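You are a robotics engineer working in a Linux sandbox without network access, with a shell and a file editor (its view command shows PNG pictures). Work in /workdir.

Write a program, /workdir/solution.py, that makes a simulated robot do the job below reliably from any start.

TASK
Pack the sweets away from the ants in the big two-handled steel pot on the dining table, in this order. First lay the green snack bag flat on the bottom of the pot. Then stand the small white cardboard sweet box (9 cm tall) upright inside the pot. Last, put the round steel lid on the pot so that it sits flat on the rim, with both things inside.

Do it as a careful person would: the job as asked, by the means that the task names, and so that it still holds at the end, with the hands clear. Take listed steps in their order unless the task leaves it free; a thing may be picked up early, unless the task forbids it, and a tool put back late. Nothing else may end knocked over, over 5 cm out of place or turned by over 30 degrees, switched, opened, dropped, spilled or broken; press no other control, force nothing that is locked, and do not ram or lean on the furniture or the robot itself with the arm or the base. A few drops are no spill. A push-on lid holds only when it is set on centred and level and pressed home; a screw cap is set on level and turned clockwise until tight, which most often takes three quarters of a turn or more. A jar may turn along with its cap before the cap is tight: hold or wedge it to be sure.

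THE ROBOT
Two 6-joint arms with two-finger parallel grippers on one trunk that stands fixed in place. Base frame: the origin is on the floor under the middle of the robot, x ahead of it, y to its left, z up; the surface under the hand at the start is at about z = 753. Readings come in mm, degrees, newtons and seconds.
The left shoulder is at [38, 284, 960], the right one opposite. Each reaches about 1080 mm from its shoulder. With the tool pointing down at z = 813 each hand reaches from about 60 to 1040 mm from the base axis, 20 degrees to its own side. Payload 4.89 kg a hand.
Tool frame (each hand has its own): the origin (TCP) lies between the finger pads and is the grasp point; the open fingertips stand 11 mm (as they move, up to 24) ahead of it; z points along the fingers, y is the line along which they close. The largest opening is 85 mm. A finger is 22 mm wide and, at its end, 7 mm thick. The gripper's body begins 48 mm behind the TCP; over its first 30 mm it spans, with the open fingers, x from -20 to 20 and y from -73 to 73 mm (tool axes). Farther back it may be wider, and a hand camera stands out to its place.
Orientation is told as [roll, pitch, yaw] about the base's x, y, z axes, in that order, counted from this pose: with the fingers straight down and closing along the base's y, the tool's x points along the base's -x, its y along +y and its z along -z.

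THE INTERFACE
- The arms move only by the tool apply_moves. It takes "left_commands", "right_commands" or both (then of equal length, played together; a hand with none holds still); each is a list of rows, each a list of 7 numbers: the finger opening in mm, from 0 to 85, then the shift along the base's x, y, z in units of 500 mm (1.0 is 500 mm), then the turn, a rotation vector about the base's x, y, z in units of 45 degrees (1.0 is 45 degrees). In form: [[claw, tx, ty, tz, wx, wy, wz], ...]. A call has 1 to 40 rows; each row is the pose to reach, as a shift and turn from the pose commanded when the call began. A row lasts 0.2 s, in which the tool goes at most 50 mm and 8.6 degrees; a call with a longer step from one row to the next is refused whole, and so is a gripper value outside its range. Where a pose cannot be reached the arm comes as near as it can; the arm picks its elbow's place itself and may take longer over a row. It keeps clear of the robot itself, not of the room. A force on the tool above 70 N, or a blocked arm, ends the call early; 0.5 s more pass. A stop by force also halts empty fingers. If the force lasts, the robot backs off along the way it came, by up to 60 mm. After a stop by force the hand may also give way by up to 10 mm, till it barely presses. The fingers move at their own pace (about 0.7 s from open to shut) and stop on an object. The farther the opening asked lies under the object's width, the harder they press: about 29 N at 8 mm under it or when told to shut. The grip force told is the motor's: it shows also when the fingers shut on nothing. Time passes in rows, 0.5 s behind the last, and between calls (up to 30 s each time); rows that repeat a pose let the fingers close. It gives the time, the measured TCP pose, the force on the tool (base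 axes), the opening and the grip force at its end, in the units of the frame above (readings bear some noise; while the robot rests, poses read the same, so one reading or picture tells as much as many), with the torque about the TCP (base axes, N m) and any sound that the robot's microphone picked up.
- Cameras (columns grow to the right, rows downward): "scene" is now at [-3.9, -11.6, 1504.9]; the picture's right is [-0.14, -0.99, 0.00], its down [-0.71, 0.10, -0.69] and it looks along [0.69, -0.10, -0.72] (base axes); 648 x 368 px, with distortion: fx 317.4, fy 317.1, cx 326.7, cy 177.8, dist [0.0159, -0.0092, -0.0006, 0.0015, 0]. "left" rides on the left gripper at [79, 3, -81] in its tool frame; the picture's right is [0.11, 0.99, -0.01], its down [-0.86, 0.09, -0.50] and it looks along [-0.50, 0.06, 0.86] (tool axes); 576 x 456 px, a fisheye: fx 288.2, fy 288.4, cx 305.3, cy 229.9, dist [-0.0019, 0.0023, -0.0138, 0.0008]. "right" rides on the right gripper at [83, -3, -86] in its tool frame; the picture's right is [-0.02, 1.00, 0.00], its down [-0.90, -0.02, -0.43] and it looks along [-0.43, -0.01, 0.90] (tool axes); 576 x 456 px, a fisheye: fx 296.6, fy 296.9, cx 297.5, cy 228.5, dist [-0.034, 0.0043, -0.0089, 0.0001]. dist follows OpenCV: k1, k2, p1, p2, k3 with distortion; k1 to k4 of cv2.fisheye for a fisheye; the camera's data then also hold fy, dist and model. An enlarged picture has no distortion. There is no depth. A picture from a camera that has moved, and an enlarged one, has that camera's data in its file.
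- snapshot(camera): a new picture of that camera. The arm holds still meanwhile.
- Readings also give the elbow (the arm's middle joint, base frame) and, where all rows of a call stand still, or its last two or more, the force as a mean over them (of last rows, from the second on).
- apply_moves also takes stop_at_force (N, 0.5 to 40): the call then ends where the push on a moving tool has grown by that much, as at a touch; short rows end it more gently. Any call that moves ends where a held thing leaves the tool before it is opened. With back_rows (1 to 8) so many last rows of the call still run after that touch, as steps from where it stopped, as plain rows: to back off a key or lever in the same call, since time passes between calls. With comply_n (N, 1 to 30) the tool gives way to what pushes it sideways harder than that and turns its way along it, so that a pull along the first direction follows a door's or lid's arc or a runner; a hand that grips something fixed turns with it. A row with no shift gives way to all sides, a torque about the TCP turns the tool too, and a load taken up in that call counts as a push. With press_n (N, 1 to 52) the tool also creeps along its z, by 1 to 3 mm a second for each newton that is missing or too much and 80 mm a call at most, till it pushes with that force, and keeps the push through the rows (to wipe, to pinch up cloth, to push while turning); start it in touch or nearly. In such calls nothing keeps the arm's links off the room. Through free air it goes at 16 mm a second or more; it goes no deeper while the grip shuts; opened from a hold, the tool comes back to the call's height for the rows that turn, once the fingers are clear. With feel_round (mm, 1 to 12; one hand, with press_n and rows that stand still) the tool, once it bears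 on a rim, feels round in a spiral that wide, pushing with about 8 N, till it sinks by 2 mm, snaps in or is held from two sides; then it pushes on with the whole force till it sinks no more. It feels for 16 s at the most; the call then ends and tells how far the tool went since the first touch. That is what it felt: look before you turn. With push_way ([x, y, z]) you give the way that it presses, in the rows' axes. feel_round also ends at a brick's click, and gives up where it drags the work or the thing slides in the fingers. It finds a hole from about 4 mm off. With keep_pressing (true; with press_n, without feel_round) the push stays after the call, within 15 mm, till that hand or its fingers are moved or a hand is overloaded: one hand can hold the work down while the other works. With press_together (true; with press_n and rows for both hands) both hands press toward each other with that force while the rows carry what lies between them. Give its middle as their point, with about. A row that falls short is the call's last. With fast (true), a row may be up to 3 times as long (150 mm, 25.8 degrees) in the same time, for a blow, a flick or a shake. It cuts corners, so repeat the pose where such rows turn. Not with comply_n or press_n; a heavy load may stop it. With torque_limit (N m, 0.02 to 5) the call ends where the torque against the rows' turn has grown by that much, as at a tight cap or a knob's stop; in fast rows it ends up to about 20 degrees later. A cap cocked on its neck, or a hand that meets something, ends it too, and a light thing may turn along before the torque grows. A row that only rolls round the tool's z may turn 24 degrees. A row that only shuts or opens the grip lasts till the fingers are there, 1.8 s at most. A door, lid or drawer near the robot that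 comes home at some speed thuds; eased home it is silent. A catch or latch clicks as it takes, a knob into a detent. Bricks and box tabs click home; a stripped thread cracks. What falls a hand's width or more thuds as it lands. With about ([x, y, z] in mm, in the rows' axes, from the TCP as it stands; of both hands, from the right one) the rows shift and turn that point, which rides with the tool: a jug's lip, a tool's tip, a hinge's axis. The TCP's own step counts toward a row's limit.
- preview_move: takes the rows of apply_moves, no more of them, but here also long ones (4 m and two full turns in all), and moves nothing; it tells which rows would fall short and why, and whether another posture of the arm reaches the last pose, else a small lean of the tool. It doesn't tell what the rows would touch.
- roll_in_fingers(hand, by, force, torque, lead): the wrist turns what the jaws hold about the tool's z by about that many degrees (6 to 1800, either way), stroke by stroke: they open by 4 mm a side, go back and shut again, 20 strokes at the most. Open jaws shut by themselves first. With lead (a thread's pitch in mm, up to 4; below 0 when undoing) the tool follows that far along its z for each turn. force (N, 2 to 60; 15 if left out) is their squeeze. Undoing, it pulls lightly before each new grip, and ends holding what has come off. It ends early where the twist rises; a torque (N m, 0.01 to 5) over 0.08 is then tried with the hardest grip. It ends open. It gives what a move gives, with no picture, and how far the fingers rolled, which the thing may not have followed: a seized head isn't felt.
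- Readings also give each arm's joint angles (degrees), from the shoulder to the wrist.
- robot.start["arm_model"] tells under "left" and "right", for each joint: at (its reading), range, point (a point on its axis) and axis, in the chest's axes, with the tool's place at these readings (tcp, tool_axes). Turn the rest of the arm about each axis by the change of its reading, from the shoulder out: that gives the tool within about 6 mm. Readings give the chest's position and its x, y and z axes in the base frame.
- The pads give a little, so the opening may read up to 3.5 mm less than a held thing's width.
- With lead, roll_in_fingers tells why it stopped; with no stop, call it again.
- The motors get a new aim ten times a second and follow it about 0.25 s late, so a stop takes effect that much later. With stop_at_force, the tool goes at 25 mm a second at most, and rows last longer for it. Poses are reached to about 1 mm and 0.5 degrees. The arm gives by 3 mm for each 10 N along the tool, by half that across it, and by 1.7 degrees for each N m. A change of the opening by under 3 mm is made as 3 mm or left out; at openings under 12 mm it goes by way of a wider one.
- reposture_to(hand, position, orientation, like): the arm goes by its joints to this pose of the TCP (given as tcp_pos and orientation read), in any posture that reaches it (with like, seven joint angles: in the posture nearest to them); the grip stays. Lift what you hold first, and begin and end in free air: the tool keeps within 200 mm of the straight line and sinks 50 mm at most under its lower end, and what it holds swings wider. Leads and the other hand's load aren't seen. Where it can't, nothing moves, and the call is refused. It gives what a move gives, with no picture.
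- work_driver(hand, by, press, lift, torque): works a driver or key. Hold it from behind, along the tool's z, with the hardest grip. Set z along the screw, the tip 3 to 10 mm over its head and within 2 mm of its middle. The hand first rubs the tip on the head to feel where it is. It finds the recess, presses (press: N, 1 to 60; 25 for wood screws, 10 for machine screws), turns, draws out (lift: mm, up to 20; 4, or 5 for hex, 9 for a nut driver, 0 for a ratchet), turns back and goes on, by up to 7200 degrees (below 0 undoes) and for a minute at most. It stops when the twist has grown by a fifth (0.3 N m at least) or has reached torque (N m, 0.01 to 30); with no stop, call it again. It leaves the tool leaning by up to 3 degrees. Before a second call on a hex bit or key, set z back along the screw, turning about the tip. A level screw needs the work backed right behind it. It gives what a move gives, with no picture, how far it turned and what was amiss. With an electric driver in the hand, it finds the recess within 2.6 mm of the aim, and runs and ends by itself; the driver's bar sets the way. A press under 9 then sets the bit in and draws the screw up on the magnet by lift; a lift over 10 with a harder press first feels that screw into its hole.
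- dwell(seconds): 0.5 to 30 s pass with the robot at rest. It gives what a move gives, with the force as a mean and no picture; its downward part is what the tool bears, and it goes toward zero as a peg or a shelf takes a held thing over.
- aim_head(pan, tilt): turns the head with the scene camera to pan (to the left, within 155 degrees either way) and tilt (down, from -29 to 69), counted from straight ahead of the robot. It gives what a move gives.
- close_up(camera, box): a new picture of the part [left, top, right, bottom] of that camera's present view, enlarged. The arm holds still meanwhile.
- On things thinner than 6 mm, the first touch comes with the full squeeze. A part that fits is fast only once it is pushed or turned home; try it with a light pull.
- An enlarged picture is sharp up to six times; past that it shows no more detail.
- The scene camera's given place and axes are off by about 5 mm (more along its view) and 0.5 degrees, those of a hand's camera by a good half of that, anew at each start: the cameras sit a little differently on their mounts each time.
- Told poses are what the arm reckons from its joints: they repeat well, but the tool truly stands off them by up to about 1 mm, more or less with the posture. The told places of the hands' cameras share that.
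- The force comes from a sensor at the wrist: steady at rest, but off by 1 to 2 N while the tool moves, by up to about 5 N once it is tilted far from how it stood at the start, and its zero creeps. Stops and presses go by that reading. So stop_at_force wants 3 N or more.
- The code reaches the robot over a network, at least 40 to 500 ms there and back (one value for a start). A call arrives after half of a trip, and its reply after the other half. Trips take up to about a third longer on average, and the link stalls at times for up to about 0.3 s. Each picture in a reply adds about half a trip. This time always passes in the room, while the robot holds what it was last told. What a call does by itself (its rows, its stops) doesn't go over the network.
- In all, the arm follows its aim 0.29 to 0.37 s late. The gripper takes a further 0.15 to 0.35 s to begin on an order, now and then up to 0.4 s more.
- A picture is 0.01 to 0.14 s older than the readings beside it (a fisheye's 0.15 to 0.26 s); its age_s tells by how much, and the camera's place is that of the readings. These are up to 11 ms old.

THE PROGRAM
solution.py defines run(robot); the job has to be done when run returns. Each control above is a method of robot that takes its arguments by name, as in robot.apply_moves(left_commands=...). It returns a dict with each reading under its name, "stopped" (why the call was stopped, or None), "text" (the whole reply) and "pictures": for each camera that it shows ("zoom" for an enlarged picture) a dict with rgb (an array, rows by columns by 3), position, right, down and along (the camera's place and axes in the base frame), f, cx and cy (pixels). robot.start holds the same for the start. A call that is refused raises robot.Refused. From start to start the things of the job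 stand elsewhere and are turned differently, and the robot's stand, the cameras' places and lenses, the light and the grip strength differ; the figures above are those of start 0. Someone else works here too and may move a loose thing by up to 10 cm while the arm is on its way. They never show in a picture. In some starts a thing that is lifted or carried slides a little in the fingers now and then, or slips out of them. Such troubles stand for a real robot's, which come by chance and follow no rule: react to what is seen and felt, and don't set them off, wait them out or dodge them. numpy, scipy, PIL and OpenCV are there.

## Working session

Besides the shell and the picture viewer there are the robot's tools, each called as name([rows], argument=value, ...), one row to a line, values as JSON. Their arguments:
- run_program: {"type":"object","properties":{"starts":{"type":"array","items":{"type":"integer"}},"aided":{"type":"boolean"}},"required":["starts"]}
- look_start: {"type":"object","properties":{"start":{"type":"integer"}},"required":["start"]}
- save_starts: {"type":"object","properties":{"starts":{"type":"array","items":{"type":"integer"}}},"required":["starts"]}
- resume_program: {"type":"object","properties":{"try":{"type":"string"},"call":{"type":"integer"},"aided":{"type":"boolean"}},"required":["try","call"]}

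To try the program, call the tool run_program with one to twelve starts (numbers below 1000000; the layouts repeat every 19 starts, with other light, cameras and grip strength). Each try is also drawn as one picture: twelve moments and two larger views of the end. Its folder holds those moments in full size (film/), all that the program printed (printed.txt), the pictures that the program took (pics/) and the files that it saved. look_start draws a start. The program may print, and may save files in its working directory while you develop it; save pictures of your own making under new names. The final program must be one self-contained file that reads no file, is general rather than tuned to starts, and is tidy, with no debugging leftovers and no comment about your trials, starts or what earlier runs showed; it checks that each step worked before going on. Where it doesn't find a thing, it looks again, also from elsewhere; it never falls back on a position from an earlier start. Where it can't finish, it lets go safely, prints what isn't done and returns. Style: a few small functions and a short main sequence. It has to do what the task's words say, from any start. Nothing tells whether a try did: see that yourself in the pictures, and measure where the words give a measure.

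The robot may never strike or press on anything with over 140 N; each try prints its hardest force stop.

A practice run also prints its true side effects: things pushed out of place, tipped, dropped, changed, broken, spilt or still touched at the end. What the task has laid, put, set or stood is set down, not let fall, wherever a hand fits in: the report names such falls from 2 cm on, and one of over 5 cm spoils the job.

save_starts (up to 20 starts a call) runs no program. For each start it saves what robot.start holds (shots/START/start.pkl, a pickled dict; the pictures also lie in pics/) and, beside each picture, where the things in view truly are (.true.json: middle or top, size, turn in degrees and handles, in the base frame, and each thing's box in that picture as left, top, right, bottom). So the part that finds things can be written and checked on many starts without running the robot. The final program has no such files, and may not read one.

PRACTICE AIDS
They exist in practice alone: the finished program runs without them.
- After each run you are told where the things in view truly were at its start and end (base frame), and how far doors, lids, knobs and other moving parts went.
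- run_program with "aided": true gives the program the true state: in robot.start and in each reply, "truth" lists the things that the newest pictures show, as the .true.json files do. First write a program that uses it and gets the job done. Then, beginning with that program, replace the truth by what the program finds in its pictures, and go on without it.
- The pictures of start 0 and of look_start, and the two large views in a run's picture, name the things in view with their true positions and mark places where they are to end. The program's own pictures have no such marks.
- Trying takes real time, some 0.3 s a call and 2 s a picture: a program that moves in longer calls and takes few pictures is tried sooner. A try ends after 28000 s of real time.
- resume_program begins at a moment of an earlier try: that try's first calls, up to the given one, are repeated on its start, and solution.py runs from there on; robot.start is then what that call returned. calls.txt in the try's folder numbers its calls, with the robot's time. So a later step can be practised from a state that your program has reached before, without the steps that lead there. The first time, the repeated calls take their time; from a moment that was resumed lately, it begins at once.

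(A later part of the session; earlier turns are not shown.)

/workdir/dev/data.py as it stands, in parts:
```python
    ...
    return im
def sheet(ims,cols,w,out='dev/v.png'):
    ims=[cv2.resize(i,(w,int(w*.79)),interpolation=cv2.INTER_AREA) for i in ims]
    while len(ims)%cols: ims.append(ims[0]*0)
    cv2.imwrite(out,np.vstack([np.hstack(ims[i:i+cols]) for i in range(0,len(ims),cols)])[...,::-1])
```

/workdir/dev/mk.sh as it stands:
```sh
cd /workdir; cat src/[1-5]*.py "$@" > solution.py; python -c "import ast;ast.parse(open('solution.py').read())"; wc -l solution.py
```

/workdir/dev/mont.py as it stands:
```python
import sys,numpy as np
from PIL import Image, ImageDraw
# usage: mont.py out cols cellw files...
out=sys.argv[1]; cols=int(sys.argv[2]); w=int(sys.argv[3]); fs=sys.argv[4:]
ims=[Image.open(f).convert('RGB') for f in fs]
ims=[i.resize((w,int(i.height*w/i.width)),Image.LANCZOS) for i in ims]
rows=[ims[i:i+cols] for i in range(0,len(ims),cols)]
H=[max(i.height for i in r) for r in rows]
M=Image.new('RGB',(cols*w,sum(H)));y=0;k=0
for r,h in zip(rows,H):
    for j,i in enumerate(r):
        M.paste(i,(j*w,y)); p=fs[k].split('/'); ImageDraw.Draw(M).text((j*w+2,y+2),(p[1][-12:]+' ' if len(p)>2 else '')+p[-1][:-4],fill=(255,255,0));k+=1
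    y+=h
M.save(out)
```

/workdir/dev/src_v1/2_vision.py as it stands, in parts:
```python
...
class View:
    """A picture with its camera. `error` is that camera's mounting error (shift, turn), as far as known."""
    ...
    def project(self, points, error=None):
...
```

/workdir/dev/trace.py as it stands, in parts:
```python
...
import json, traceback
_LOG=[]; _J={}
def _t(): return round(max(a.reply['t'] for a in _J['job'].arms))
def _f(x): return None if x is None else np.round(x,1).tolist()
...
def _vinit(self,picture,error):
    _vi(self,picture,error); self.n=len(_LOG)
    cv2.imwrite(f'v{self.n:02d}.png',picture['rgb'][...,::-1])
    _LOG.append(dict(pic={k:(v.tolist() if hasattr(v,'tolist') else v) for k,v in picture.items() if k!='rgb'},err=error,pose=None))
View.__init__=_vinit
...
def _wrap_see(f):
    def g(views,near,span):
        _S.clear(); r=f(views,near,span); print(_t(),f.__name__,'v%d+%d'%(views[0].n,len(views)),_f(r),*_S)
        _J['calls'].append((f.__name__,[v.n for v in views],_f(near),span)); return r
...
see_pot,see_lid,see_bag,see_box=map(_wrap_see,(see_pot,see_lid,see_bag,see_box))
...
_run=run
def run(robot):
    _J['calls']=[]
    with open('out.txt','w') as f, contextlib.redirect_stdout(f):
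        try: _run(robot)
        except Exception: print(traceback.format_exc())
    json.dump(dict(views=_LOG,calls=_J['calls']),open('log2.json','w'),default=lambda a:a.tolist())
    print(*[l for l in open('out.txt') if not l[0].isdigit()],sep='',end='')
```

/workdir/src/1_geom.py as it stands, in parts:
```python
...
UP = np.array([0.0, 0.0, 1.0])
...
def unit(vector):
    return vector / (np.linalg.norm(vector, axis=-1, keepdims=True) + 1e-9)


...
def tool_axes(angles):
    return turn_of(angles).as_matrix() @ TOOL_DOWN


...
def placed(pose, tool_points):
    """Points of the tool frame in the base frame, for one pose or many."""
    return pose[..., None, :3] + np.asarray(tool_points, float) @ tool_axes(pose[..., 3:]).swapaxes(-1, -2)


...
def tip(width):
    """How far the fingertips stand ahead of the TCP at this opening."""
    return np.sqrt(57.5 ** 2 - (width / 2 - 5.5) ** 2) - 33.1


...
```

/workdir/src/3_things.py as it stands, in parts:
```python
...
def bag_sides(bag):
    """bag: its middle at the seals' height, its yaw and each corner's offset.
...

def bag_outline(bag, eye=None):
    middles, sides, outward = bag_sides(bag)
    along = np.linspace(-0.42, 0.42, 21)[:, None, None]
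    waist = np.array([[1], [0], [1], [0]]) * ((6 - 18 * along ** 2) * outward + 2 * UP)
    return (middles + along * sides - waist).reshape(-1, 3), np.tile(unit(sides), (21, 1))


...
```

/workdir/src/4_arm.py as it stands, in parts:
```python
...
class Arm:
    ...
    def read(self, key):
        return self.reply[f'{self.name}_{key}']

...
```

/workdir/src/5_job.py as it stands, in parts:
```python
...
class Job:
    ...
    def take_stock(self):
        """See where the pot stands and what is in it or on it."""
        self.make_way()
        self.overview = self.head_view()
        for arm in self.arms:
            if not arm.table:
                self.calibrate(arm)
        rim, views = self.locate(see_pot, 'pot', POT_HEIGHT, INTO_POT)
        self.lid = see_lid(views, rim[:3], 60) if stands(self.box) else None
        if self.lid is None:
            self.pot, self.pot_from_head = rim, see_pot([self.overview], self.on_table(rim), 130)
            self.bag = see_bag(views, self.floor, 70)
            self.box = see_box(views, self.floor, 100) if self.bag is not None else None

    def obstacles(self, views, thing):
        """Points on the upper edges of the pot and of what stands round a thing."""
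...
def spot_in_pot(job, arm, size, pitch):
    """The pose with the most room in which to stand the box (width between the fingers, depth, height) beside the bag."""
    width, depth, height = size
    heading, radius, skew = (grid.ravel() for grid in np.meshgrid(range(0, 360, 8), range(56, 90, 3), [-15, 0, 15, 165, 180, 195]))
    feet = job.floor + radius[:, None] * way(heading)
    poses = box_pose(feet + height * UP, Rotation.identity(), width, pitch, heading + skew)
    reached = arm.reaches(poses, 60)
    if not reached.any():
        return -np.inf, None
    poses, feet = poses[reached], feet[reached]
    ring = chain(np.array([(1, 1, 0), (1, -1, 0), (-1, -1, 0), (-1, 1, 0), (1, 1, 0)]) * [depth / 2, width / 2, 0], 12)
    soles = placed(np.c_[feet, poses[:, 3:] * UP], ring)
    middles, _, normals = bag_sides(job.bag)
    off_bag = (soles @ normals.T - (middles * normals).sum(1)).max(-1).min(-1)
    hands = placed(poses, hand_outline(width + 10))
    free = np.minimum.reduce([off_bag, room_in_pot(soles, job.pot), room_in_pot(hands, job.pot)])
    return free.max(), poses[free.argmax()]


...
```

View /workdir/runs/012_start6/film.png

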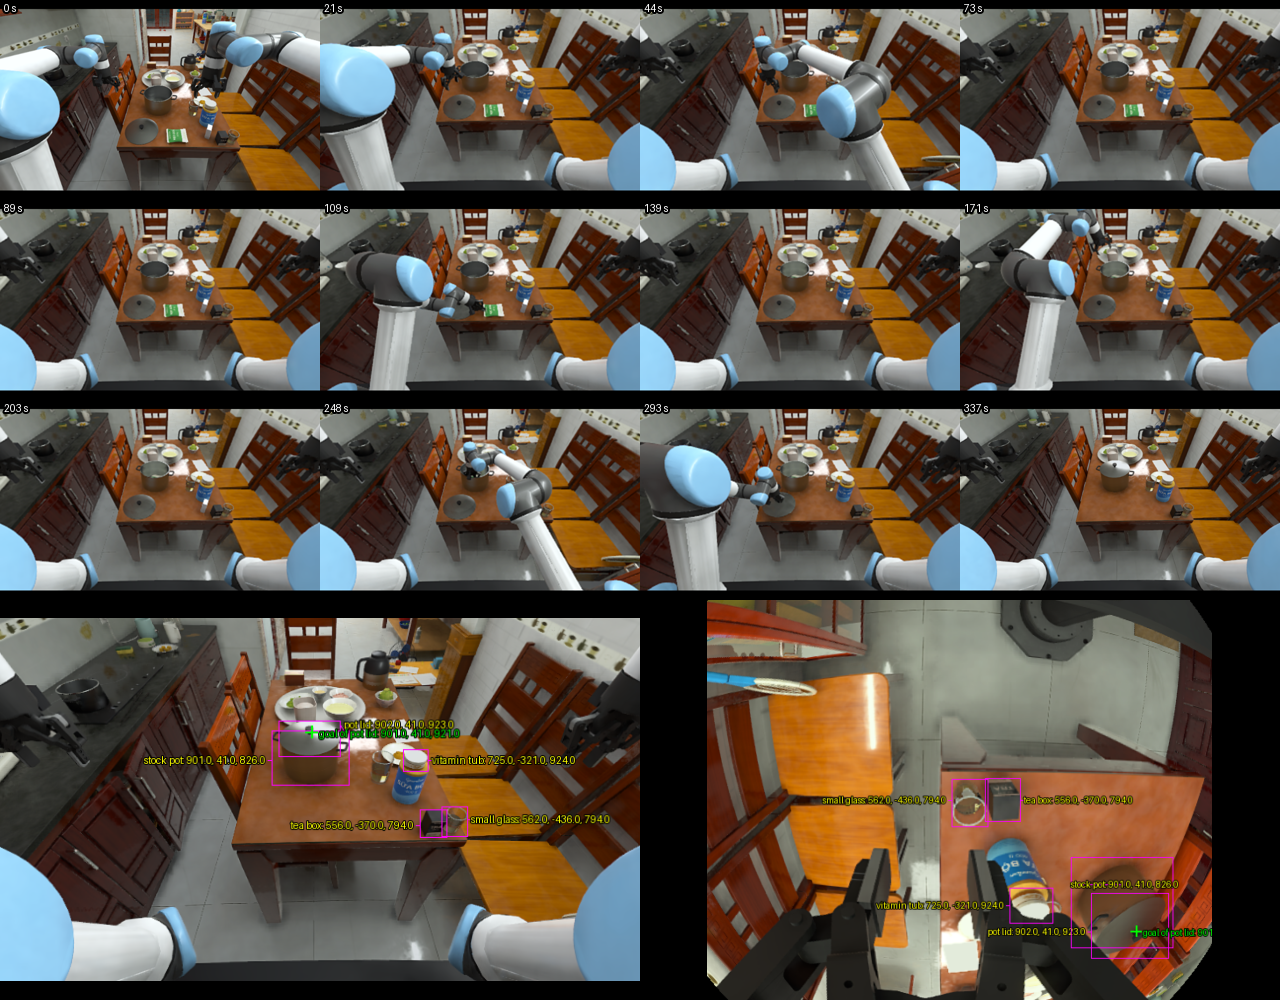

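```bash
cd /workdir && python - <<'E'
s=open('src/3_things.py').read()
s=s.replace('''def bag_outline(''','''def off_bag(bag, points):
    """How far the points lie outside the bag, seen from above."""
    middles, _, outward = bag_sides(bag)
    return (points @ outward.T - (middles * outward).sum(1)).max(-1)


def bag_outline(''')
open('src/3_things.py','w').write(s)
s=open('src/5_job.py').read()
s=s.replace('''            self.box = see_box(views, self.floor, 100) if self.bag is not None else None
''','''            box = see_box(views, self.floor, 100) if self.bag is not None else None
            self.box = box if box is not None and off_bag(self.bag, box[:3]) > -10 else None
''')
s=s.replace('''    middles, _, normals = bag_sides(job.bag)
    off_bag = (soles @ normals.T - (middles * normals).sum(1)).max(-1).min(-1)
''','')
s=s.replace("np.minimum.reduce([off_bag, room","np.minimum.reduce([off_bag(job.bag, soles).min(-1), room")
open('src/5_job.py','w').write(s)
s=open('dev/trace.py').read()
s=s.replace("_LOG=[]; _J={}","""_LOG=[]; _J={}; _T={}
class _R:
    def __init__(s,r): s._r=r
    def __getattr__(s,k): return getattr(s._r,k)
    def snapshot(s,**k):
        r=s._r.snapshot(**k); _T.clear(); _T.update({t['name']:t for t in r.get('truth') or [] if 'centre' in t}); return r
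def _truth(f):
    t=_T.get(dict(see_pot='stock pot',see_lid='pot lid',see_bag='coconut candy bag',see_box='sweet box')[f])
    return '' if not t else '| T %s %s'%(t['centre'],'top %d z %s'%(t['top_z']-_J['job'].table,[int(c[2]-_J['job'].table) for c in t['corners']]) if 'corners' in t else 'yaw %s tilt %s'%(t['yaw'],t['tilt']))""")
s=s.replace("_f(r),*_S)","_f(r),*_S,_truth(f.__name__) if len(views)>1 else '')")
s=s.replace("err=error,pose=None)","err=error,pose=None,truth=dict(_T))")
s=s.replace("try: _run(robot)","try: _run(_R(robot))")
open('dev/trace.py','w').write(s)
E
sh dev/mk.sh dev/trace.py
```

```text
958 solution.py
```

run_program(starts=[31,32,33,34,35,36,37,19,21,22,29,30], aided=true)

```text
start 31: the program ran to its end; ended at 314 s after 126 calls; force stops 0; side effects: none; picture: runs/013_start31/film.png
truly, at the start (base frame, mm): coconut candy bag middle [502.0, -109.0, 757.0]; sweet box middle [528.0, -318.0, 785.0], turned 65.0 degrees; pot lid middle [526.0, 144.0, 764.0], turned 96.0 degrees; stock pot middle [800.0, 57.0, 818.0], turned 77.0 degrees; vitamin tub middle [658.0, -333.0, 919.0], turned 73.0 degrees; milk powder tin middle [656.0, -338.0, 821.0], turned 72.0 degrees; tea box middle [488.0, -388.0, 782.0], turned 98.0 degrees; small glass middle [542.0, -442.0, 785.0], turned 33.0 degrees; tea glass middle [773.0, -178.0, 798.0], turned 98.0 degrees
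truly, at the end (base frame, mm): pot lid middle [800.0, 58.0, 914.0], turned 101.0 degrees; stock pot middle [800.0, 57.0, 818.0], turned 77.0 degrees; vitamin tub middle [658.0, -333.0, 919.0], turned 73.0 degrees; tea box middle [488.0, -388.0, 782.0], turned 98.0 degrees; small glass middle [542.0, -442.0, 785.0], turned 33.0 degrees
Done.

start 32: the program ran to its end; ended at 442 s after 218 calls; force stops 0; side effects: none; picture: runs/013_start32/film.png
truly, at the start (base frame, mm): coconut candy bag middle [497.0, -225.0, 755.0]; sweet box middle [453.0, -391.0, 785.0], turned 154.0 degrees; pot lid middle [557.0, 28.0, 762.0], turned 105.0 degrees; stock pot middle [809.0, -72.0, 816.0], turned 84.0 degrees; vitamin tub middle [684.0, -400.0, 919.0], turned 99.0 degrees; milk powder tin middle [685.0, -404.0, 820.0], turned 99.0 degrees
truly, at the end (base frame, mm): coconut candy bag middle [832.0, -63.0, 760.0]; sweet box middle [453.0, -391.0, 785.0], turned 154.0 degrees; pot lid middle [557.0, 28.0, 762.0], turned 105.0 degrees; stock pot middle [809.0, -72.0, 816.0], turned 84.0 degrees; vitamin tub middle [684.0, -400.0, 919.0], turned 99.0 degrees; tea box middle [463.0, -503.0, 783.0], turned 94.0 degrees; small glass middle [490.0, -570.0, 783.0], turned 80.0 degrees; milk powder tin middle [685.0, -404.0, 820.0], turned 99.0 degrees
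Trouble: the right hand fell short of its goal.
Trouble: the right hand fell short of its goal.
Trouble: the right hand fell short of its goal.
Trouble: the right hand fell short of its goal.
Trouble: the right hand fell short of its goal.
Trouble: the right hand fell short of its goal.
Trouble: the right hand fell short of its goal.
Trouble: the right hand fell short of its goal.
Trouble: the right hand fell short of its goal.
Trouble: the right hand fell short of its goal.
Trouble: the right hand fell short of its goal.
Trouble: the right hand fell short of its goal.
Not done: stand the box upright in the pot; put the lid flat on the pot's rim

start 33: the program ran to its end; ended at 318 s after 149 calls; force stops 0; side effects: none; picture: runs/013_start33/film.png
truly, at the start (base frame, mm): coconut candy bag middle [493.0, -21.0, 765.0]; sweet box middle [548.0, -168.0, 796.0], turned -97.0 degrees; pot lid middle [511.0, 235.0, 773.0], turned 101.0 degrees; stock pot middle [815.0, 142.0, 826.0], turned 95.0 degrees; vitamin tub middle [648.0, -240.0, 931.0], turned 92.0 degrees; milk powder tin middle [649.0, -245.0, 831.0], turned 92.0 degrees; tea box middle [483.0, -298.0, 793.0], turned 118.0 degrees; tea glass middle [787.0, -92.0, 806.0], turned 55.0 degrees; small glass middle [517.0, -361.0, 794.0], turned 63.0 degrees
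truly, at the end (base frame, mm): pot lid middle [814.0, 142.0, 923.0], turned 103.0 degrees; stock pot middle [815.0, 142.0, 826.0], turned 95.0 degrees; vitamin tub middle [648.0, -240.0, 931.0], turned 92.0 degrees; small glass middle [517.0, -361.0, 794.0], turned 63.0 degrees; tea box middle [483.0, -298.0, 793.0], turned 118.0 degrees
Trouble: the load slipped out of the fingers.
Done.

start 34: the program ran to its end; ended at 293 s after 127 calls; force stops 0; side effects: none; picture: runs/013_start34/film.png
truly, at the start (base frame, mm): coconut candy bag middle [554.0, -130.0, 759.0]; sweet box middle [569.0, -303.0, 789.0], turned -141.0 degrees; pot lid middle [592.0, 121.0, 767.0], turned 86.0 degrees; stock pot middle [850.0, 25.0, 820.0], turned 100.0 degrees; vitamin tub middle [710.0, -345.0, 922.0], turned 62.0 degrees; milk powder tin middle [708.0, -350.0, 824.0], turned 62.0 degrees; tea box middle [542.0, -405.0, 787.0], turned 109.0 degrees; small glass middle [574.0, -473.0, 788.0], turned 80.0 degrees
truly, at the end (base frame, mm): pot lid middle [850.0, 25.0, 917.0], turned 89.0 degrees; stock pot middle [850.0, 25.0, 820.0], turned 100.0 degrees; vitamin tub middle [710.0, -345.0, 922.0], turned 62.0 degrees; tea box middle [542.0, -405.0, 787.0], turned 109.0 degrees; small glass middle [574.0, -473.0, 788.0], turned 80.0 degrees
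Done.

start 35: the program ran to its end; ended at 289 s after 127 calls; force stops 0; side effects: none; picture: runs/013_start35/film.png
truly, at the start (base frame, mm): coconut candy bag middle [513.0, -62.0, 755.0]; stock pot top [826.0, 90.0, 746.0], turned 79.0 degrees; sweet box middle [579.0, -302.0, 786.0], turned 106.0 degrees; pot lid middle [543.0, 189.0, 763.0], turned 81.0 degrees; stock pot middle [826.0, 90.0, 817.0], turned 79.0 degrees; vitamin tub middle [686.0, -278.0, 913.0], turned 102.0 degrees; milk powder tin middle [687.0, -283.0, 818.0], turned 102.0 degrees; tea glass middle [732.0, -139.0, 797.0], turned 107.0 degrees; tea box middle [502.0, -336.0, 783.0], turned 118.0 degrees
truly, at the end (base frame, mm): pot lid middle [826.0, 89.0, 913.0], turned 83.0 degrees; stock pot middle [826.0, 90.0, 817.0], turned 79.0 degrees; small glass middle [531.0, -408.0, 784.0], turned 120.0 degrees; tea box middle [502.0, -336.0, 783.0], turned 118.0 degrees; vitamin tub middle [686.0, -278.0, 913.0], turned 102.0 degrees
Done.

start 36: the program ran to its end; ended at 320 s after 124 calls; force stops 0; side effects: none; picture: runs/013_start36/film.png
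truly, at the start (base frame, mm): coconut candy bag middle [476.0, -202.0, 766.0]; sweet box middle [821.0, -282.0, 795.0], turned -131.0 degrees; pot lid middle [545.0, 57.0, 774.0], turned 96.0 degrees; stock pot middle [802.0, -86.0, 827.0], turned 102.0 degrees; vitamin tub middle [643.0, -442.0, 925.0], turned 89.0 degrees; milk powder tin middle [642.0, -447.0, 829.0], turned 89.0 degrees; tea glass middle [688.0, -323.0, 807.0], turned 39.0 degrees; tea box middle [441.0, -466.0, 793.0], turned 63.0 degrees; small glass middle [466.0, -543.0, 795.0], turned 69.0 degrees
truly, at the end (base frame, mm): pot lid middle [801.0, -87.0, 924.0], turned 76.0 degrees; stock pot middle [801.0, -87.0, 827.0], turned 102.0 degrees; vitamin tub middle [643.0, -442.0, 925.0], turned 89.0 degrees; tea box middle [441.0, -466.0, 793.0], turned 63.0 degrees; small glass middle [466.0, -543.0, 795.0], turned 69.0 degrees; milk powder tin middle [642.0, -447.0, 829.0], turned 89.0 degrees
Done.

start 37: the program ran to its end; ended at 317 s after 145 calls; force stops 0; side effects: none; picture: runs/013_start37/film.png
truly, at the start (base frame, mm): coconut candy bag middle [616.0, 7.0, 769.0]; sweet box middle [672.0, -122.0, 797.0], turned 56.0 degrees; pot lid middle [648.0, 254.0, 776.0], turned 85.0 degrees; stock pot middle [910.0, 166.0, 830.0], turned 101.0 degrees; vitamin tub middle [806.0, -220.0, 938.0], turned 137.0 degrees; tea box middle [608.0, -261.0, 795.0], turned 158.0 degrees; milk powder tin middle [810.0, -223.0, 836.0], turned 137.0 degrees; small glass middle [613.0, -338.0, 798.0], turned 83.0 degrees; tea glass middle [873.0, -55.0, 810.0], turned 105.0 degrees
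truly, at the end (base frame, mm): pot lid middle [910.0, 165.0, 927.0], turned 82.0 degrees; stock pot middle [910.0, 166.0, 830.0], turned 101.0 degrees
Trouble: the lid is no longer where it was.
Done.

start 19: the program ran to its end; ended at 330 s after 126 calls; force stops 0; side effects: none; picture: runs/013_start19/film.png
truly, at the start (base frame, mm): coconut candy bag middle [526.0, -121.0, 767.0]; sweet box middle [564.0, -243.0, 798.0], turned -96.0 degrees; pot lid middle [572.0, 138.0, 774.0], turned 72.0 degrees; stock pot middle [852.0, -3.0, 828.0], turned 73.0 degrees; vitamin tub middle [742.0, -351.0, 931.0], turned 133.0 degrees; milk powder tin middle [746.0, -354.0, 831.0], turned 132.0 degrees; tea box middle [492.0, -390.0, 795.0], turned 57.0 degrees; tea glass middle [793.0, -218.0, 808.0], turned 101.0 degrees; small glass middle [483.0, -463.0, 796.0], turned 76.0 degrees
truly, at the end (base frame, mm): pot lid middle [853.0, -4.0, 925.0], turned 53.0 degrees; stock pot middle [852.0, -3.0, 828.0], turned 73.0 degrees; small glass middle [483.0, -463.0, 796.0], turned 76.0 degrees; tea box middle [492.0, -390.0, 795.0], turned 57.0 degrees; vitamin tub middle [742.0, -351.0, 931.0], turned 133.0 degrees
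Done.

start 21: the program ran to its end; ended at 292 s after 126 calls; force stops 0; side effects: none; picture: runs/013_start21/film.png
truly, at the start (base frame, mm): coconut candy bag middle [518.0, -111.0, 760.0]; sweet box middle [598.0, -200.0, 791.0], turned 27.0 degrees; pot lid middle [542.0, 142.0, 768.0], turned 111.0 degrees; stock pot middle [826.0, 51.0, 821.0], turned 108.0 degrees; vitamin tub middle [741.0, -358.0, 922.0], turned 49.0 degrees; milk powder tin middle [738.0, -362.0, 824.0], turned 48.0 degrees; tea glass middle [726.0, -195.0, 801.0], turned 108.0 degrees; tea box middle [497.0, -385.0, 789.0], turned 78.0 degrees; small glass middle [502.0, -455.0, 789.0], turned 81.0 degrees
truly, at the end (base frame, mm): pot lid middle [826.0, 51.0, 918.0], turned 115.0 degrees; stock pot middle [826.0, 51.0, 821.0], turned 108.0 degrees; small glass middle [502.0, -455.0, 789.0], turned 81.0 degrees; tea box middle [497.0, -385.0, 789.0], turned 78.0 degrees; vitamin tub middle [741.0, -358.0, 922.0], turned 49.0 degrees
Done.

start 22: the program ran to its end; ended at 453 s after 227 calls; force stops 0; side effects: none; picture: runs/013_start22/film.png
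truly, at the start (base frame, mm): coconut candy bag middle [479.0, -9.0, 770.0]; stock pot top [781.0, 158.0, 761.0], turned 99.0 degrees; sweet box middle [458.0, -116.0, 799.0], turned 163.0 degrees; pot lid middle [507.0, 264.0, 778.0], turned 95.0 degrees; stock pot middle [781.0, 158.0, 831.0], turned 99.0 degrees; vitamin tub middle [638.0, -179.0, 928.0], turned 145.0 degrees; milk powder tin middle [642.0, -182.0, 833.0], turned 144.0 degrees; tea glass middle [739.0, -69.0, 811.0], turned 82.0 degrees; tea box middle [471.0, -284.0, 796.0], turned 112.0 degrees; small glass middle [477.0, -353.0, 799.0], turned 83.0 degrees
truly, at the end (base frame, mm): pot lid middle [781.0, 159.0, 928.0], turned 94.0 degrees; stock pot middle [781.0, 158.0, 831.0], turned 99.0 degrees; small glass middle [477.0, -353.0, 799.0], turned 83.0 degrees; tea box middle [471.0, -284.0, 796.0], turned 112.0 degrees
Trouble: the lid is no longer where it was.
Trouble: the lid is no longer where it was.
Trouble: the lid is no longer where it was.
Trouble: the lid is no longer where it was.
Trouble: the lid is no longer where it was.
Done.

start 29: the program ran to its end; ended at 288 s after 126 calls; force stops 0; side effects: none; picture: runs/013_start29/film.png
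truly, at the start (base frame, mm): coconut candy bag middle [573.0, -169.0, 755.0]; sweet box middle [685.0, -242.0, 783.0], turned -155.0 degrees; pot lid middle [605.0, 99.0, 763.0], turned 107.0 degrees; stock pot middle [875.0, 8.0, 816.0], turned 103.0 degrees; tea box middle [569.0, -447.0, 781.0], turned 106.0 degrees; vitamin tub middle [817.0, -376.0, 916.0], turned 137.0 degrees; tea glass middle [796.0, -231.0, 796.0], turned 138.0 degrees; small glass middle [595.0, -513.0, 784.0], turned 94.0 degrees; milk powder tin middle [820.0, -379.0, 819.0], turned 137.0 degrees
truly, at the end (base frame, mm): pot lid middle [876.0, 8.0, 913.0], turned 111.0 degrees; stock pot middle [875.0, 8.0, 816.0], turned 103.0 degrees; tea box middle [569.0, -447.0, 781.0], turned 106.0 degrees; small glass middle [595.0, -513.0, 784.0], turned 94.0 degrees
Done.

start 30: the program ran to its end; ended at 261 s after 122 calls; force stops 0; side effects: none; picture: runs/013_start30/film.png
truly, at the start (base frame, mm): coconut candy bag middle [483.0, -240.0, 770.0]; sweet box middle [519.0, -444.0, 801.0], turned 101.0 degrees; pot lid middle [552.0, 5.0, 777.0], turned 90.0 degrees; stock pot middle [813.0, -151.0, 831.0], turned 94.0 degrees; vitamin tub middle [654.0, -500.0, 932.0], turned 41.0 degrees; milk powder tin middle [650.0, -503.0, 834.0], turned 40.0 degrees; tea glass middle [752.0, -364.0, 811.0], turned 68.0 degrees; tea box middle [415.0, -511.0, 798.0], turned 87.0 degrees; omelette plate middle [848.0, -500.0, 770.0], turned 85.0 degrees; small glass middle [413.0, -577.0, 798.0], turned 72.0 degrees
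truly, at the end (base frame, mm): coconut candy bag middle [834.0, -146.0, 776.0]; sweet box middle [740.0, -178.0, 806.0], turned -69.0 degrees; pot lid middle [812.0, -151.0, 927.0], turned 69.0 degrees; stock pot middle [813.0, -151.0, 831.0], turned 94.0 degrees; vitamin tub middle [654.0, -500.0, 932.0], turned 41.0 degrees; tea box middle [415.0, -511.0, 798.0], turned 87.0 degrees; small glass middle [413.0, -577.0, 798.0], turned 72.0 degrees; milk powder tin middle [650.0, -503.0, 834.0], turned 40.0 degrees
Done.
```

```bash
cd /workdir && c(){ sed 's/, /,/g; s/\.0\b//g' | cut -c1-330; }; grep -m2 REACH runs/013_start32/out.txt | c; echo; grep -c REACH runs/013*/out.txt | tr '\n' ' '; echo; grep 'lid' runs/013_start22/out.txt | grep -v '+1 ' | c | tail -22; echo; grep -B3 -A9 slipped runs/013_start33/out.txt | c; echo; grep 'plan box\|STOP' runs/013_start36/out.txt | c; for d in runs/013*; do echo $d $(grep 'see_bag v[0-9]*+3 \[' $d/out.txt | head -1 | c | cut -d' ' -f4-) $(grep 'plan box' $d/out.txt | cut -d' ' -f4-6); done
```

```text
142 REACH [347.9,-398.1,1047.2,0,-28,4.4] [366.5,-412.9,1047.6,4.2,-23.7,3.9] ["right hand out of reach,approached as far as the arm can: row 6 (row 6: the arm would meet the robot's body; short by 24 mm and 6 degrees)"]
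167 REACH [348,-398.1,1047.2,-0,-28,4.4] [366.2,-412.9,1048,3.9,-23.7,3.9] ["right hand out of reach,approached as far as the arm can: row 6 (row 6: the arm would meet the robot's body; short by 23 mm and 6 degrees)"]

runs/013_start19/out.txt:0 runs/013_start21/out.txt:0 runs/013_start22/out.txt:0 runs/013_start29/out.txt:0 runs/013_start30/out.txt:0 runs/013_start31/out.txt:0 runs/013_start32/out.txt:12 runs/013_start33/out.txt:0 runs/013_start34/out.txt:0 runs/013_start35/out.txt:0 runs/013_start36/out.txt:0 runs/013_start37/out.txt:0 
300 plan lid 1 left [508,264,801,0,0,-19] [782,159,953,0,0,-20]
303 unmoved lid_outline v59 True 0.9 [1.2,-0.2]
306 unmoved lid_outline v60 False 0.47 [-1,1]
Trouble: the lid is no longer where it was.
322 see_lid v62+3 None m1.03 0.89 0.4 | T [507,264,778] yaw 95 tilt 0
334 see_lid v65+4 [508.2,264.5,755.8,120.6,0.2,0] m0.95 0.94 0.77 | T [507,264,778] yaw 95 tilt 0
334 plan lid 1 left [508,264,802,0,0,-19] [782,159,953,0,0,-20]
337 unmoved lid_outline v69 True 0.9 [0.8,-0.4]
340 unmoved lid_outline v70 False 0.46 [-1.6,1.3]
Trouble: the lid is no longer where it was.
356 see_lid v72+3 None m1.03 0.9 0.44 | T [507,264,778] yaw 95 tilt 0
368 see_lid v75+4 [507.8,264.5,755.9,120.5,0.3,0.1] m0.96 0.96 0.81 | T [507,264,778] yaw 95 tilt 0
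368 plan lid 1 left [508,264,802,0,0,-19] [782,159,953,0,0,-20]
371 unmoved lid_outline v79 True 0.89 [1.3,-0.3]
374 unmoved lid_outline v80 False 0.45 [-1.5,1.2]
Trouble: the lid is no longer where it was.
390 see_lid v82+3 None m1.03 0.89 0.38 | T [507,264,778] yaw 95 tilt 0
403 see_lid v85+4 [508,264.8,756.6,120.2,0.1,-0.2] m0.93 0.93 0.8 | T [507,264,778] yaw 95 tilt 0
403 plan lid 1 left [508,265,803,0,0,-19] [782,159,953,0,0,-20]
406 unmoved lid_outline v89 True 0.92 [0.6,-0.2]
408 unmoved lid_outline v90 True 0.79 [-0.6,0]
448 see_lid v93+3 [781.7,159.1,907.2,120.8,0.1,-0.2] m0.77 0.98 0.88 | T [781,159,928] yaw 94 tilt 0

236 unmoved lid_outline v40 True 0.8 [-0.6,0.2]
238 grip 20 31.5 44.9
240 STOP left left [-0.5,0.2,-0.1] [-0.2,-0.7,0.3] stopped in row 4 (left hand): the held thing left the tool; the commanded pose is now the measured one
Trouble: the load slipped out of the fingers.
243 see_pot v41+1 [815.4,145.3,901.4,117.8] m1.16 0.7 
256 see_pot v42+3 [815.2,140.9,901.8,118] m1.15 0.96 | T [815,142,826] yaw 95 tilt 0
256 see_lid v42+3 None m1.02 0.9 0.4 | T [510,236,773] yaw 101 tilt 0
256 see_pot v41+1 [815.3,145.3,901.4,117.8] m1.16 0.69 
256 see_bag v42+3 [839.7,135.5,772.6,126.7,-6.5,-3.4,2.4,5.9,5.8,-2.6,-1.7,0.1] m1.87 0.79 | T [839,136,771] top 42 z [18,15,30,37]
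256 see_box v42+3 [755.4,95.2,800,126.1,48.9,27.7,86.7,-0.3,0.5] m1.40 0.85 0.32 m0.80 0.32 0.37 m1.18 0.35 0.29 | T [755,98,801] yaw 126 tilt 0
256 see_lid v41+1 [508.6,240.9,751.4,119.2,-0,-0] m0.89 0.96 0.85 
268 see_lid v45+4 [511.2,235.3,751,119.5,-0.1,-0.2] m1.12 0.94 0.87 | T [510,236,773] yaw 101 tilt 0
268 plan lid 1 left [511,235,797,0,0,-22] [815,141,948,0,0,-20]

96 STOP right left [0.1,0.3,9] [0.6,-0.5,2.9] 
98 STOP right left [0.3,0.4,8.8] [0.2,-0.5,2.7] 
171 plan box 4.7 right 27 [823,-281,844,0,8,49] [727,-114,849,0,8,20]
207 STOP right left [-0.5,-0.4,9.9] [1.3,0.3,1.1] 
208 STOP right left [-0.3,-0.3,10] [0.5,0.2,1.2] 
288 STOP right left [0.7,0,10.3] [-0.1,0.5,-1.5] 
290 STOP right left [0,-0.2,10.2] [0.4,0.4,-1.7] 
runs/013_start19 [873.3,2,775.6,203.8,2.1,6.5,2.8,-6.2,-0.9,2.2,-4,-2.5] m1.98 0.8 | T [873,0,773] top 34 z [22,26,20,21] 14.0 right 51
runs/013_start21 [841,34.7,768.9,148.7,-1.3,1.1,0.1,3,1.1,-2,0.1,-2.1] m2.02 0.72 | T [841,35,766] top 35 z [23,34,25,18] 6.7 right 29
runs/013_start22 [805.3,158,777.8,162.8,-5.5,0.1,1.6,4.6,1.5,-1.6,2.3,-3.1] m1.93 0.89 | T [803,158,775] top 32 z [29,25,8,22] 15.9 left 47
runs/013_start29 [887,-9.1,762.6,137.2,-2.2,0.4,2.5,3.1,3.4,-3.4,-3.7,-0.2] m1.80 0.81 | T [887,-11,760] top 38 z [15,9,16,33] 13.1 right 48
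runs/013_start30 [834.3,-146.6,777.1,199.1,-1.6,2.8,0.5,2.8,0.4,-2,0.6,-3.6] m1.99 0.83 | T [834,-146,776] top 37 z [22,32,28,20] 15.7 right 50
runs/013_start31 [804.6,35.8,765.4,132.6,-5.2,-0.1,3.2,2.8,1,-1.2,1,-1.4] m2.06 0.83 | T [805,36,763] top 39 z [33,24,18,27] 8.5 right 27
runs/013_start32 [834.9,-60.9,763,207.9,-1.5,2.4,4.7,1.2,2.8,-3.7,-6,0] m1.88 0.81 | T [832,-63,760] top 34 z [8,31,7,21]
runs/013_start33 [839.5,135.5,772.7,126.7,-6.2,-3.3,2.1,6,5.8,-2.7,-1.7,0.1] m1.87 0.81 | T [839,136,771] top 42 z [18,15,30,37] 15.9 left 50
runs/013_start34 [866.4,18.6,767,152.6,0.3,2.2,-0.5,2.1,0.2,-2,0,-2.3] m1.95 0.85 | T [867,18,764] top 32 z [21,21,20,22] 12.2 left 49
runs/013_start35 [844.2,84.9,763.7,162.8,-0.1,2,1.4,1.8,1.5,-2.9,-2.9,-1] m1.98 0.74 | T [843,85,762] top 37 z [24,18,23,31] 11.7 left 50
runs/013_start36 [810.4,-82.2,774,206.1,-2.4,-0.7,4.4,4.1,5.7,-5.7,-7.8,2.4] m1.89 0.87 | T [809,-82,770] top 44 z [19,12,14,14] 4.7 right 27
runs/013_start37 [929.2,170,776.4,184.3,-0.8,1.9,4.9,2.2,4.9,-5.4,-9.1,1.4] m1.86 0.89 | T [928,170,774] top 38 z [33,19,16,15] 12.7 left 48
```

```bash
cd /workdir && cat > dev/st.py <<'E'
import sys,re,numpy as np,glob
from collections import defaultdict
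np.set_printoptions(precision=2,suppress=True,linewidth=200,legacy='1.25')
S=defaultdict(list)
for d in sys.argv[1:]:
    for l in open(d+'/out.txt'):
        l=l.replace(', ',','); w=l.split()
        if len(w)<3: continue
        if w[1]=='unmoved': S[w[2],w[4]].append([float(w[5]),np.hypot(*eval(w[6]))])
        elif w[1]=='cal': S['cal'].append([float(w[3])])
        elif w[1].startswith('see_'):
            v=eval(w[3]); sc=[float(x.lstrip('m')) for x in l.split('|')[0].split()[4:]]
            if w[1]=='see_box': k=max(range(3),key=lambda i:sc[3*i]+max(sc[3*i+1:3*i+3])); sc=[sc[3*k],max(sc[3*k+1:3*k+3]),k]
            e=np.hypot(*(np.array(v[:2])-eval(l.split('| T')[1].split()[0])[:2])) if v and '| T' in l else 0
            S[w[1],w[2][-1],v is not None].append(sc+[e])
for k in sorted(S,key=str): v=np.array(S[k]); print(k,len(v),'min',v.min(0),'med',np.median(v,0),'max',v.max(0))
E
python dev/st.py runs/012* runs/013*
```

```text
('bag_outline', 'True') 30 min [0.83 0.14] med [0.93 1.65] max [0.98 2.76]
('box_outline', 'True') 28 min [0.71 0.2 ] med [0.99 1.42] max [1.   3.14]
('lid_outline', 'False') 7 min [0.06 1.2 ] med [0.46 1.92] max [0.49 2.25]
('lid_outline', 'True') 35 min [0.73 0.1 ] med [0.89 0.61] max [0.98 1.33]
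('near_rim', 'True') 43 min [0.81 0.14] med [0.9  0.71] max [0.98 2.36]
('see_bag', '1', True) 15 min [2.02 0.95 0.  ] med [2.14 0.98 0.  ] max [2.2 1.  0. ]
('see_bag', '3', False) 15 min [0.46 0.12 0.  ] med [0.6  0.15 0.  ] max [0.64 0.2  0.  ]
('see_bag', '3', True) 51 min [1.77 0.72 0.  ] med [1.89 0.81 1.9 ] max [2.06 0.91 4.49]
('see_bag', '4', True) 15 min [1.82 0.91 0.  ] med [2.15 0.94 0.71] max [2.19 0.96 1.56]
('see_box', '1', True) 26 min [1.12 0.88 0.   0.  ] med [1.48 0.93 0.   0.  ] max [1.5 1.  0.  0. ]
('see_box', '3', False) 27 min [0.91 0.33 1.   0.  ] med [1.07 0.45 2.   0.  ] max [1.28 0.61 2.   0.  ]
('see_box', '3', True) 24 min [1.06 0.64 0.   0.  ] med [1.37 0.92 0.   0.85] max [1.44 1.   2.   2.83]
('see_box', '4', True) 14 min [1.33 0.91 0.   0.  ] med [1.4  0.94 0.   0.67] max [1.47 0.97 0.   1.2 ]
('see_lid', '1', True) 52 min [0.87 0.94 0.71 0.  ] med [1.11 0.96 0.81 0.  ] max [1.22 0.98 0.87 0.  ]
('see_lid', '3', False) 8 min [1.02 0.86 0.24 0.  ] med [1.03 0.89 0.4  0.  ] max [1.07 0.9  0.44 0.  ]
('see_lid', '3', True) 14 min [0.77 0.94 0.79 0.  ] med [1.01 0.98 0.88 0.49] max [1.15 0.99 0.97 1.92]
('see_lid', '4', True) 22 min [0.92 0.93 0.77 0.  ] med [1.08 0.95 0.83 0.91] max [1.15 0.98 0.9  1.58]
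('see_pot', '1', True) 146 min [0.84 0.68 0.  ] med [1.03 0.82 0.  ] max [1.16 0.94 0.  ]
('see_pot', '3', True) 80 min [0.59 0.93 0.  ] med [1.12 0.98 1.12] max [1.23 1.   3.93]
cal 30 min [0.96] med [0.98] max [0.99]
```

```bash
cd /workdir && cat > dev/inpot.py <<'E'
# sheet of the last look into the open pot of each run
import sys,json,glob,cv2
for f in sorted(glob.glob('/workdir/src/[1-3]*.py')): exec(open(f).read())
ims=[]
for d in sys.argv[1:]:
    L=json.load(open(d+'/log2.json')); c=[c for c in L['calls'] if c[0]=='see_bag' and len(c[1])==3][-1]; n=c[1][2]
    im=cv2.imread(f'{d}/v{n:02d}.png'); v=View(dict(L['views'][n]['pic'],rgb=im[...,::-1]),np.zeros(6))
    u=v.project(np.array(c[2])+40*UP); im=cv2.resize(cv2.getRectSubPix(im,(230,230),tuple(u)),(345,345),interpolation=cv2.INTER_CUBIC)
    cv2.putText(im,d[5:],(2,14),0,.5,(0,255,255)); ims.append(im)
while len(ims)%4: ims.append(ims[0]*0)
cv2.imwrite('dev/v.png',np.vstack([np.hstack(ims[i:i+4]) for i in range(0,len(ims),4)]))
E
python dev/inpot.py runs/013*; python - <<'E'
import json
L=json.load(open('runs/013_start36/log2.json'))['views']
print([(i,v['truth']['stock pot']['centre'][:2]) for i,v in enumerate(L) if v['pose'] and 'stock pot' in v['truth']])
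E
grep 'unmoved\|plan' runs/013_start36/out.txt | cut -c1-60
```

```text
[(1, [802.0, -86.0]), (2, [802.0, -86.0]), (3, [802.0, -86.0]), (4, [802.0, -86.0]), (5, [802.0, -86.0]), (6, [802.0, -86.0]), (7, [802.0, -86.0]), (8, [802.0, -86.0]), (9, [802.0, -86.0]), (10, [802.0, -86.0]), (11, [802.0, -86.0]), (12, [802.0, -86.0]), (13, [802.0, -86.0]), (14, [802.0, -86.0]), (15, [802.0, -86.0]), (16, [802.0, -86.0]), (17, [802.0, -86.0]), (18, [802.0, -86.0]), (21, [802.0, -86.0]), (22, [802.0, -86.0]), (23, [802.0, -86.0]), (24, [802.0, -86.0]), (25, [802.0, -86.0]), (26, [802.0, -86.0]), (27, [802.0, -86.0]), (28, [802.0, -86.0]), (29, [802.0, -86.0]), (32, [801.0, -87.0]), (33, [801.0, -87.0]), (34, [801.0, -87.0]), (35, [801.0, -87.0]), (36, [801.0, -87.0]), (37, [801.0, -87.0]), (38, [801.0, -87.0]), (39, [801.0, -87.0]), (40, [801.0, -87.0]), (43, [801.0, -87.0]), (44, [801.0, -87.0]), (45, [801.0, -87.0])]
83 plan bag 68.2 right [476, -134, 753] [0, 1, 0] 1
89 unmoved bag_outline v16 True 0.96 [1.8, 0.8]
99 unmoved bag_outline v17 True 0.96 [1.5, 0.4]
116 unmoved near_rim v19 True 0.94 [0.0, -0.9]
171 plan box 4.7 right 27 [823, -281, 844, 0, 8, 49] [727, -
180 unmoved box_outline v28 True 1.0 [1.3, 0.6]
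184 unmoved box_outline v29 True 0.99 [1.5, 0.7]
194 unmoved near_rim v30 True 0.88 [1.1, -0.8]
253 plan lid 1 right [544, 57, 799, 0, 0, 45] [801, -87, 949
263 unmoved lid_outline v39 True 0.98 [0.7, -0.1]
267 unmoved lid_outline v40 True 0.95 [0.7, -0.1]
277 unmoved near_rim v41 True 0.95 [0.1, -0.7]
```

View /workdir/dev/v.png

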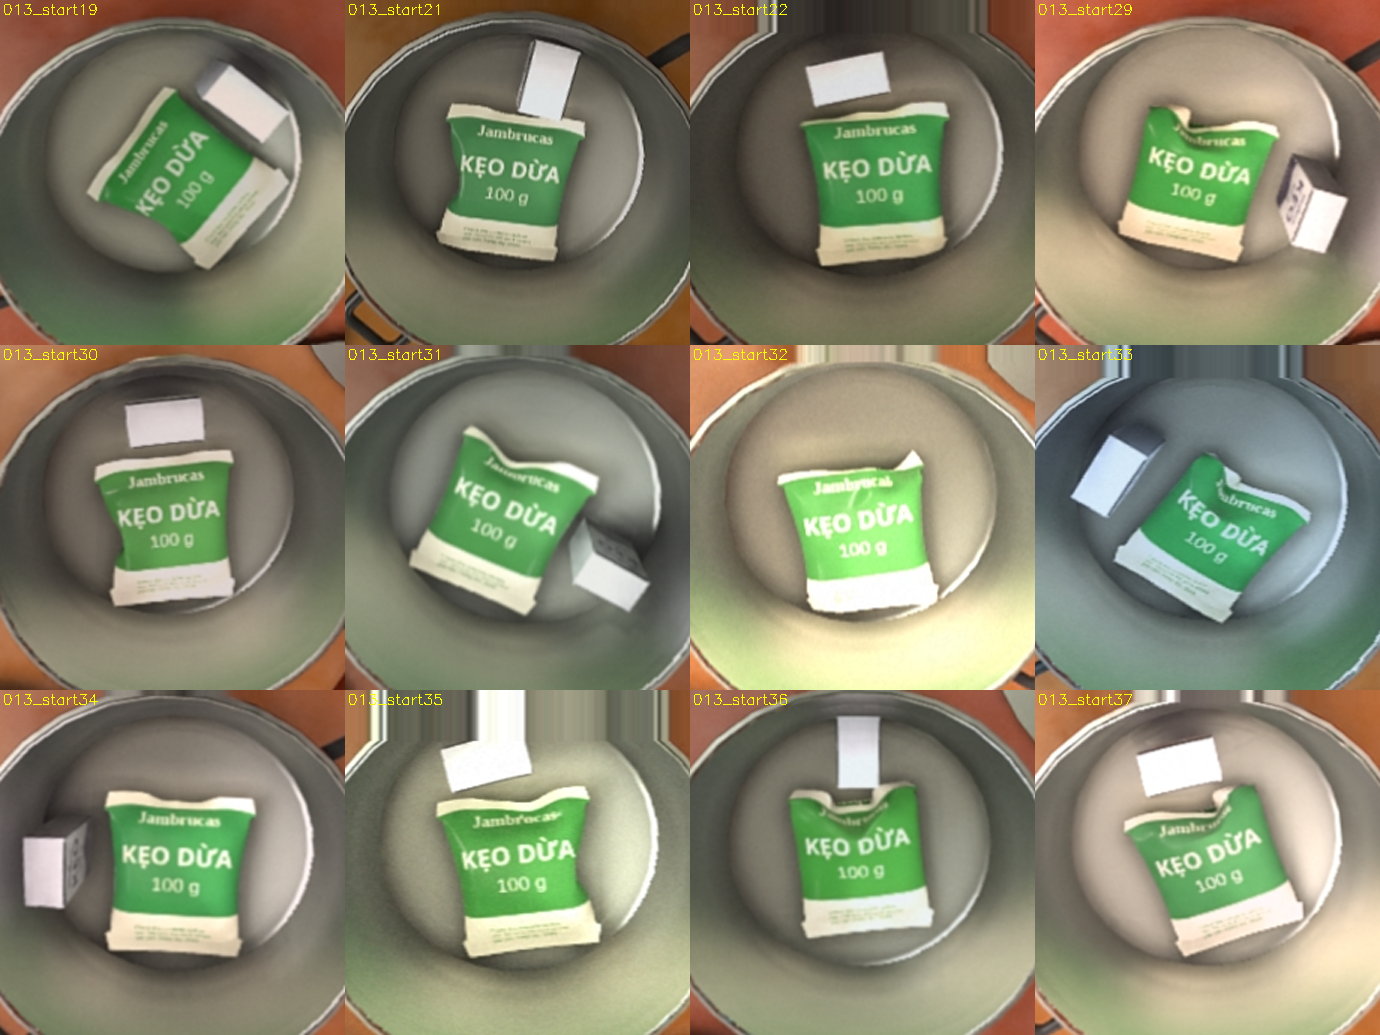

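```bash
cd /workdir && grep 'see_pot v[0-9]*+3' runs/013_start36/out.txt | cut -c1-60; cat > dev/depth.py <<'E'
import sys,json,glob,cv2
for f in sorted(glob.glob('/workdir/src/[1-3]*.py')): exec(open(f).read())
np.set_printoptions(precision=1,suppress=True,linewidth=200,legacy='1.25')
for d in sys.argv[1:]:
    L=json.load(open(d+'/log2.json'))['views']; v=L[17]; p=np.array(v['pose']); T=v['truth']['coconut candy bag']; C=np.array(T['corners'])
    t=placed(p,[[0,16,tip(32)]])[0]; o=np.argsort(np.linalg.norm(C-t,axis=1)); m=C[o[:2]].mean(0); u=unit((m-C.mean(0))*[1,1,0]); z=L[9]['truth']['stock pot']['foot_top_z'][0]
    H=L[18]; hb=H['truth'].get('coconut candy bag'); hp=np.array(H['pose']); rel=(np.array(hb['centre'])-hp[:3])@tool_axes(hp[3:]) if hb else None
    e=L[21]['truth'].get('coconut candy bag',{'top_z':0})
    print(d[5:],'tip out %.1f'%((t-m)@u),'len %.1f'%(2*(m-C.mean(0))@u),'tip z %.1f seal z %.1f'%(t[2]-z,m[2]-z),'w',H['width'],'hang',rel,'top',e['top_z']-z-5)
E
python dev/depth.py runs/013*; python dev/mont.py dev/v.png 6 270 runs/013*/v18.png
```

```text
70 see_pot v9+3 [802.2, -86.6, 903.1, 118.2] m1.21 0.98 | T 
155 see_pot v21+3 [802.4, -86.7, 903.0, 118.2] m1.20 0.98 | 
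232 see_pot v32+3 [800.9, -87.4, 903.1, 118.1] m1.21 0.98 | 
314 see_pot v43+3 [801.7, -87.5, 903.5, 121.4] m0.71 0.99 | 
013_start19 tip out 10.1 len 136.0 tip z 5.1 seal z 16.0 w 0.8 hang [ 7.6 25.2 73. ] top 31.0
013_start21 tip out 10.4 len 135.9 tip z 5.2 seal z 17.0 w 0.5 hang [ 8.8 26.8 75. ] top 32.0
013_start22 tip out 11.1 len 135.9 tip z 6.3 seal z 16.5 w 0.6 hang [-9.5 30.3 73.2] top 28.0
013_start29 tip out 11.8 len 135.2 tip z 6.0 seal z 16.5 w 0.4 hang [12.3  8.5 72.2] top 34.0
013_start30 tip out 10.0 len 135.5 tip z 5.1 seal z 16.0 w 0.4 hang [ 2.2 26.9 74. ] top 32.0
013_start31 tip out 9.2 len 135.8 tip z 5.5 seal z 16.0 w 0.4 hang [ 3.7 22.2 75.3] top 35.0
013_start32 tip out 11.6 len 135.6 tip z 6.1 seal z 16.0 w 0.4 hang [ 8.8 -0.7 77.2] top 30.0
013_start33 tip out 9.6 len 135.2 tip z 5.8 seal z 16.5 w 0.4 hang [11.1 21.9 67.7] top 38.0
013_start34 tip out 10.3 len 135.6 tip z 6.2 seal z 16.0 w 0.5 hang [-4.7 16.3 72.2] top 28.0
013_start35 tip out 9.3 len 135.7 tip z 5.9 seal z 17.0 w 0.0 hang [ 2.9  8.6 78.7] top 34.0
013_start36 tip out 8.6 len 136.0 tip z 6.2 seal z 17.0 w 0.3 hang [-11.4  25.7  69.1] top 40.0
013_start37 tip out 9.7 len 135.8 tip z 5.5 seal z 16.0 w 0.4 hang [-10.3  14.8  73. ] top 34.0
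```

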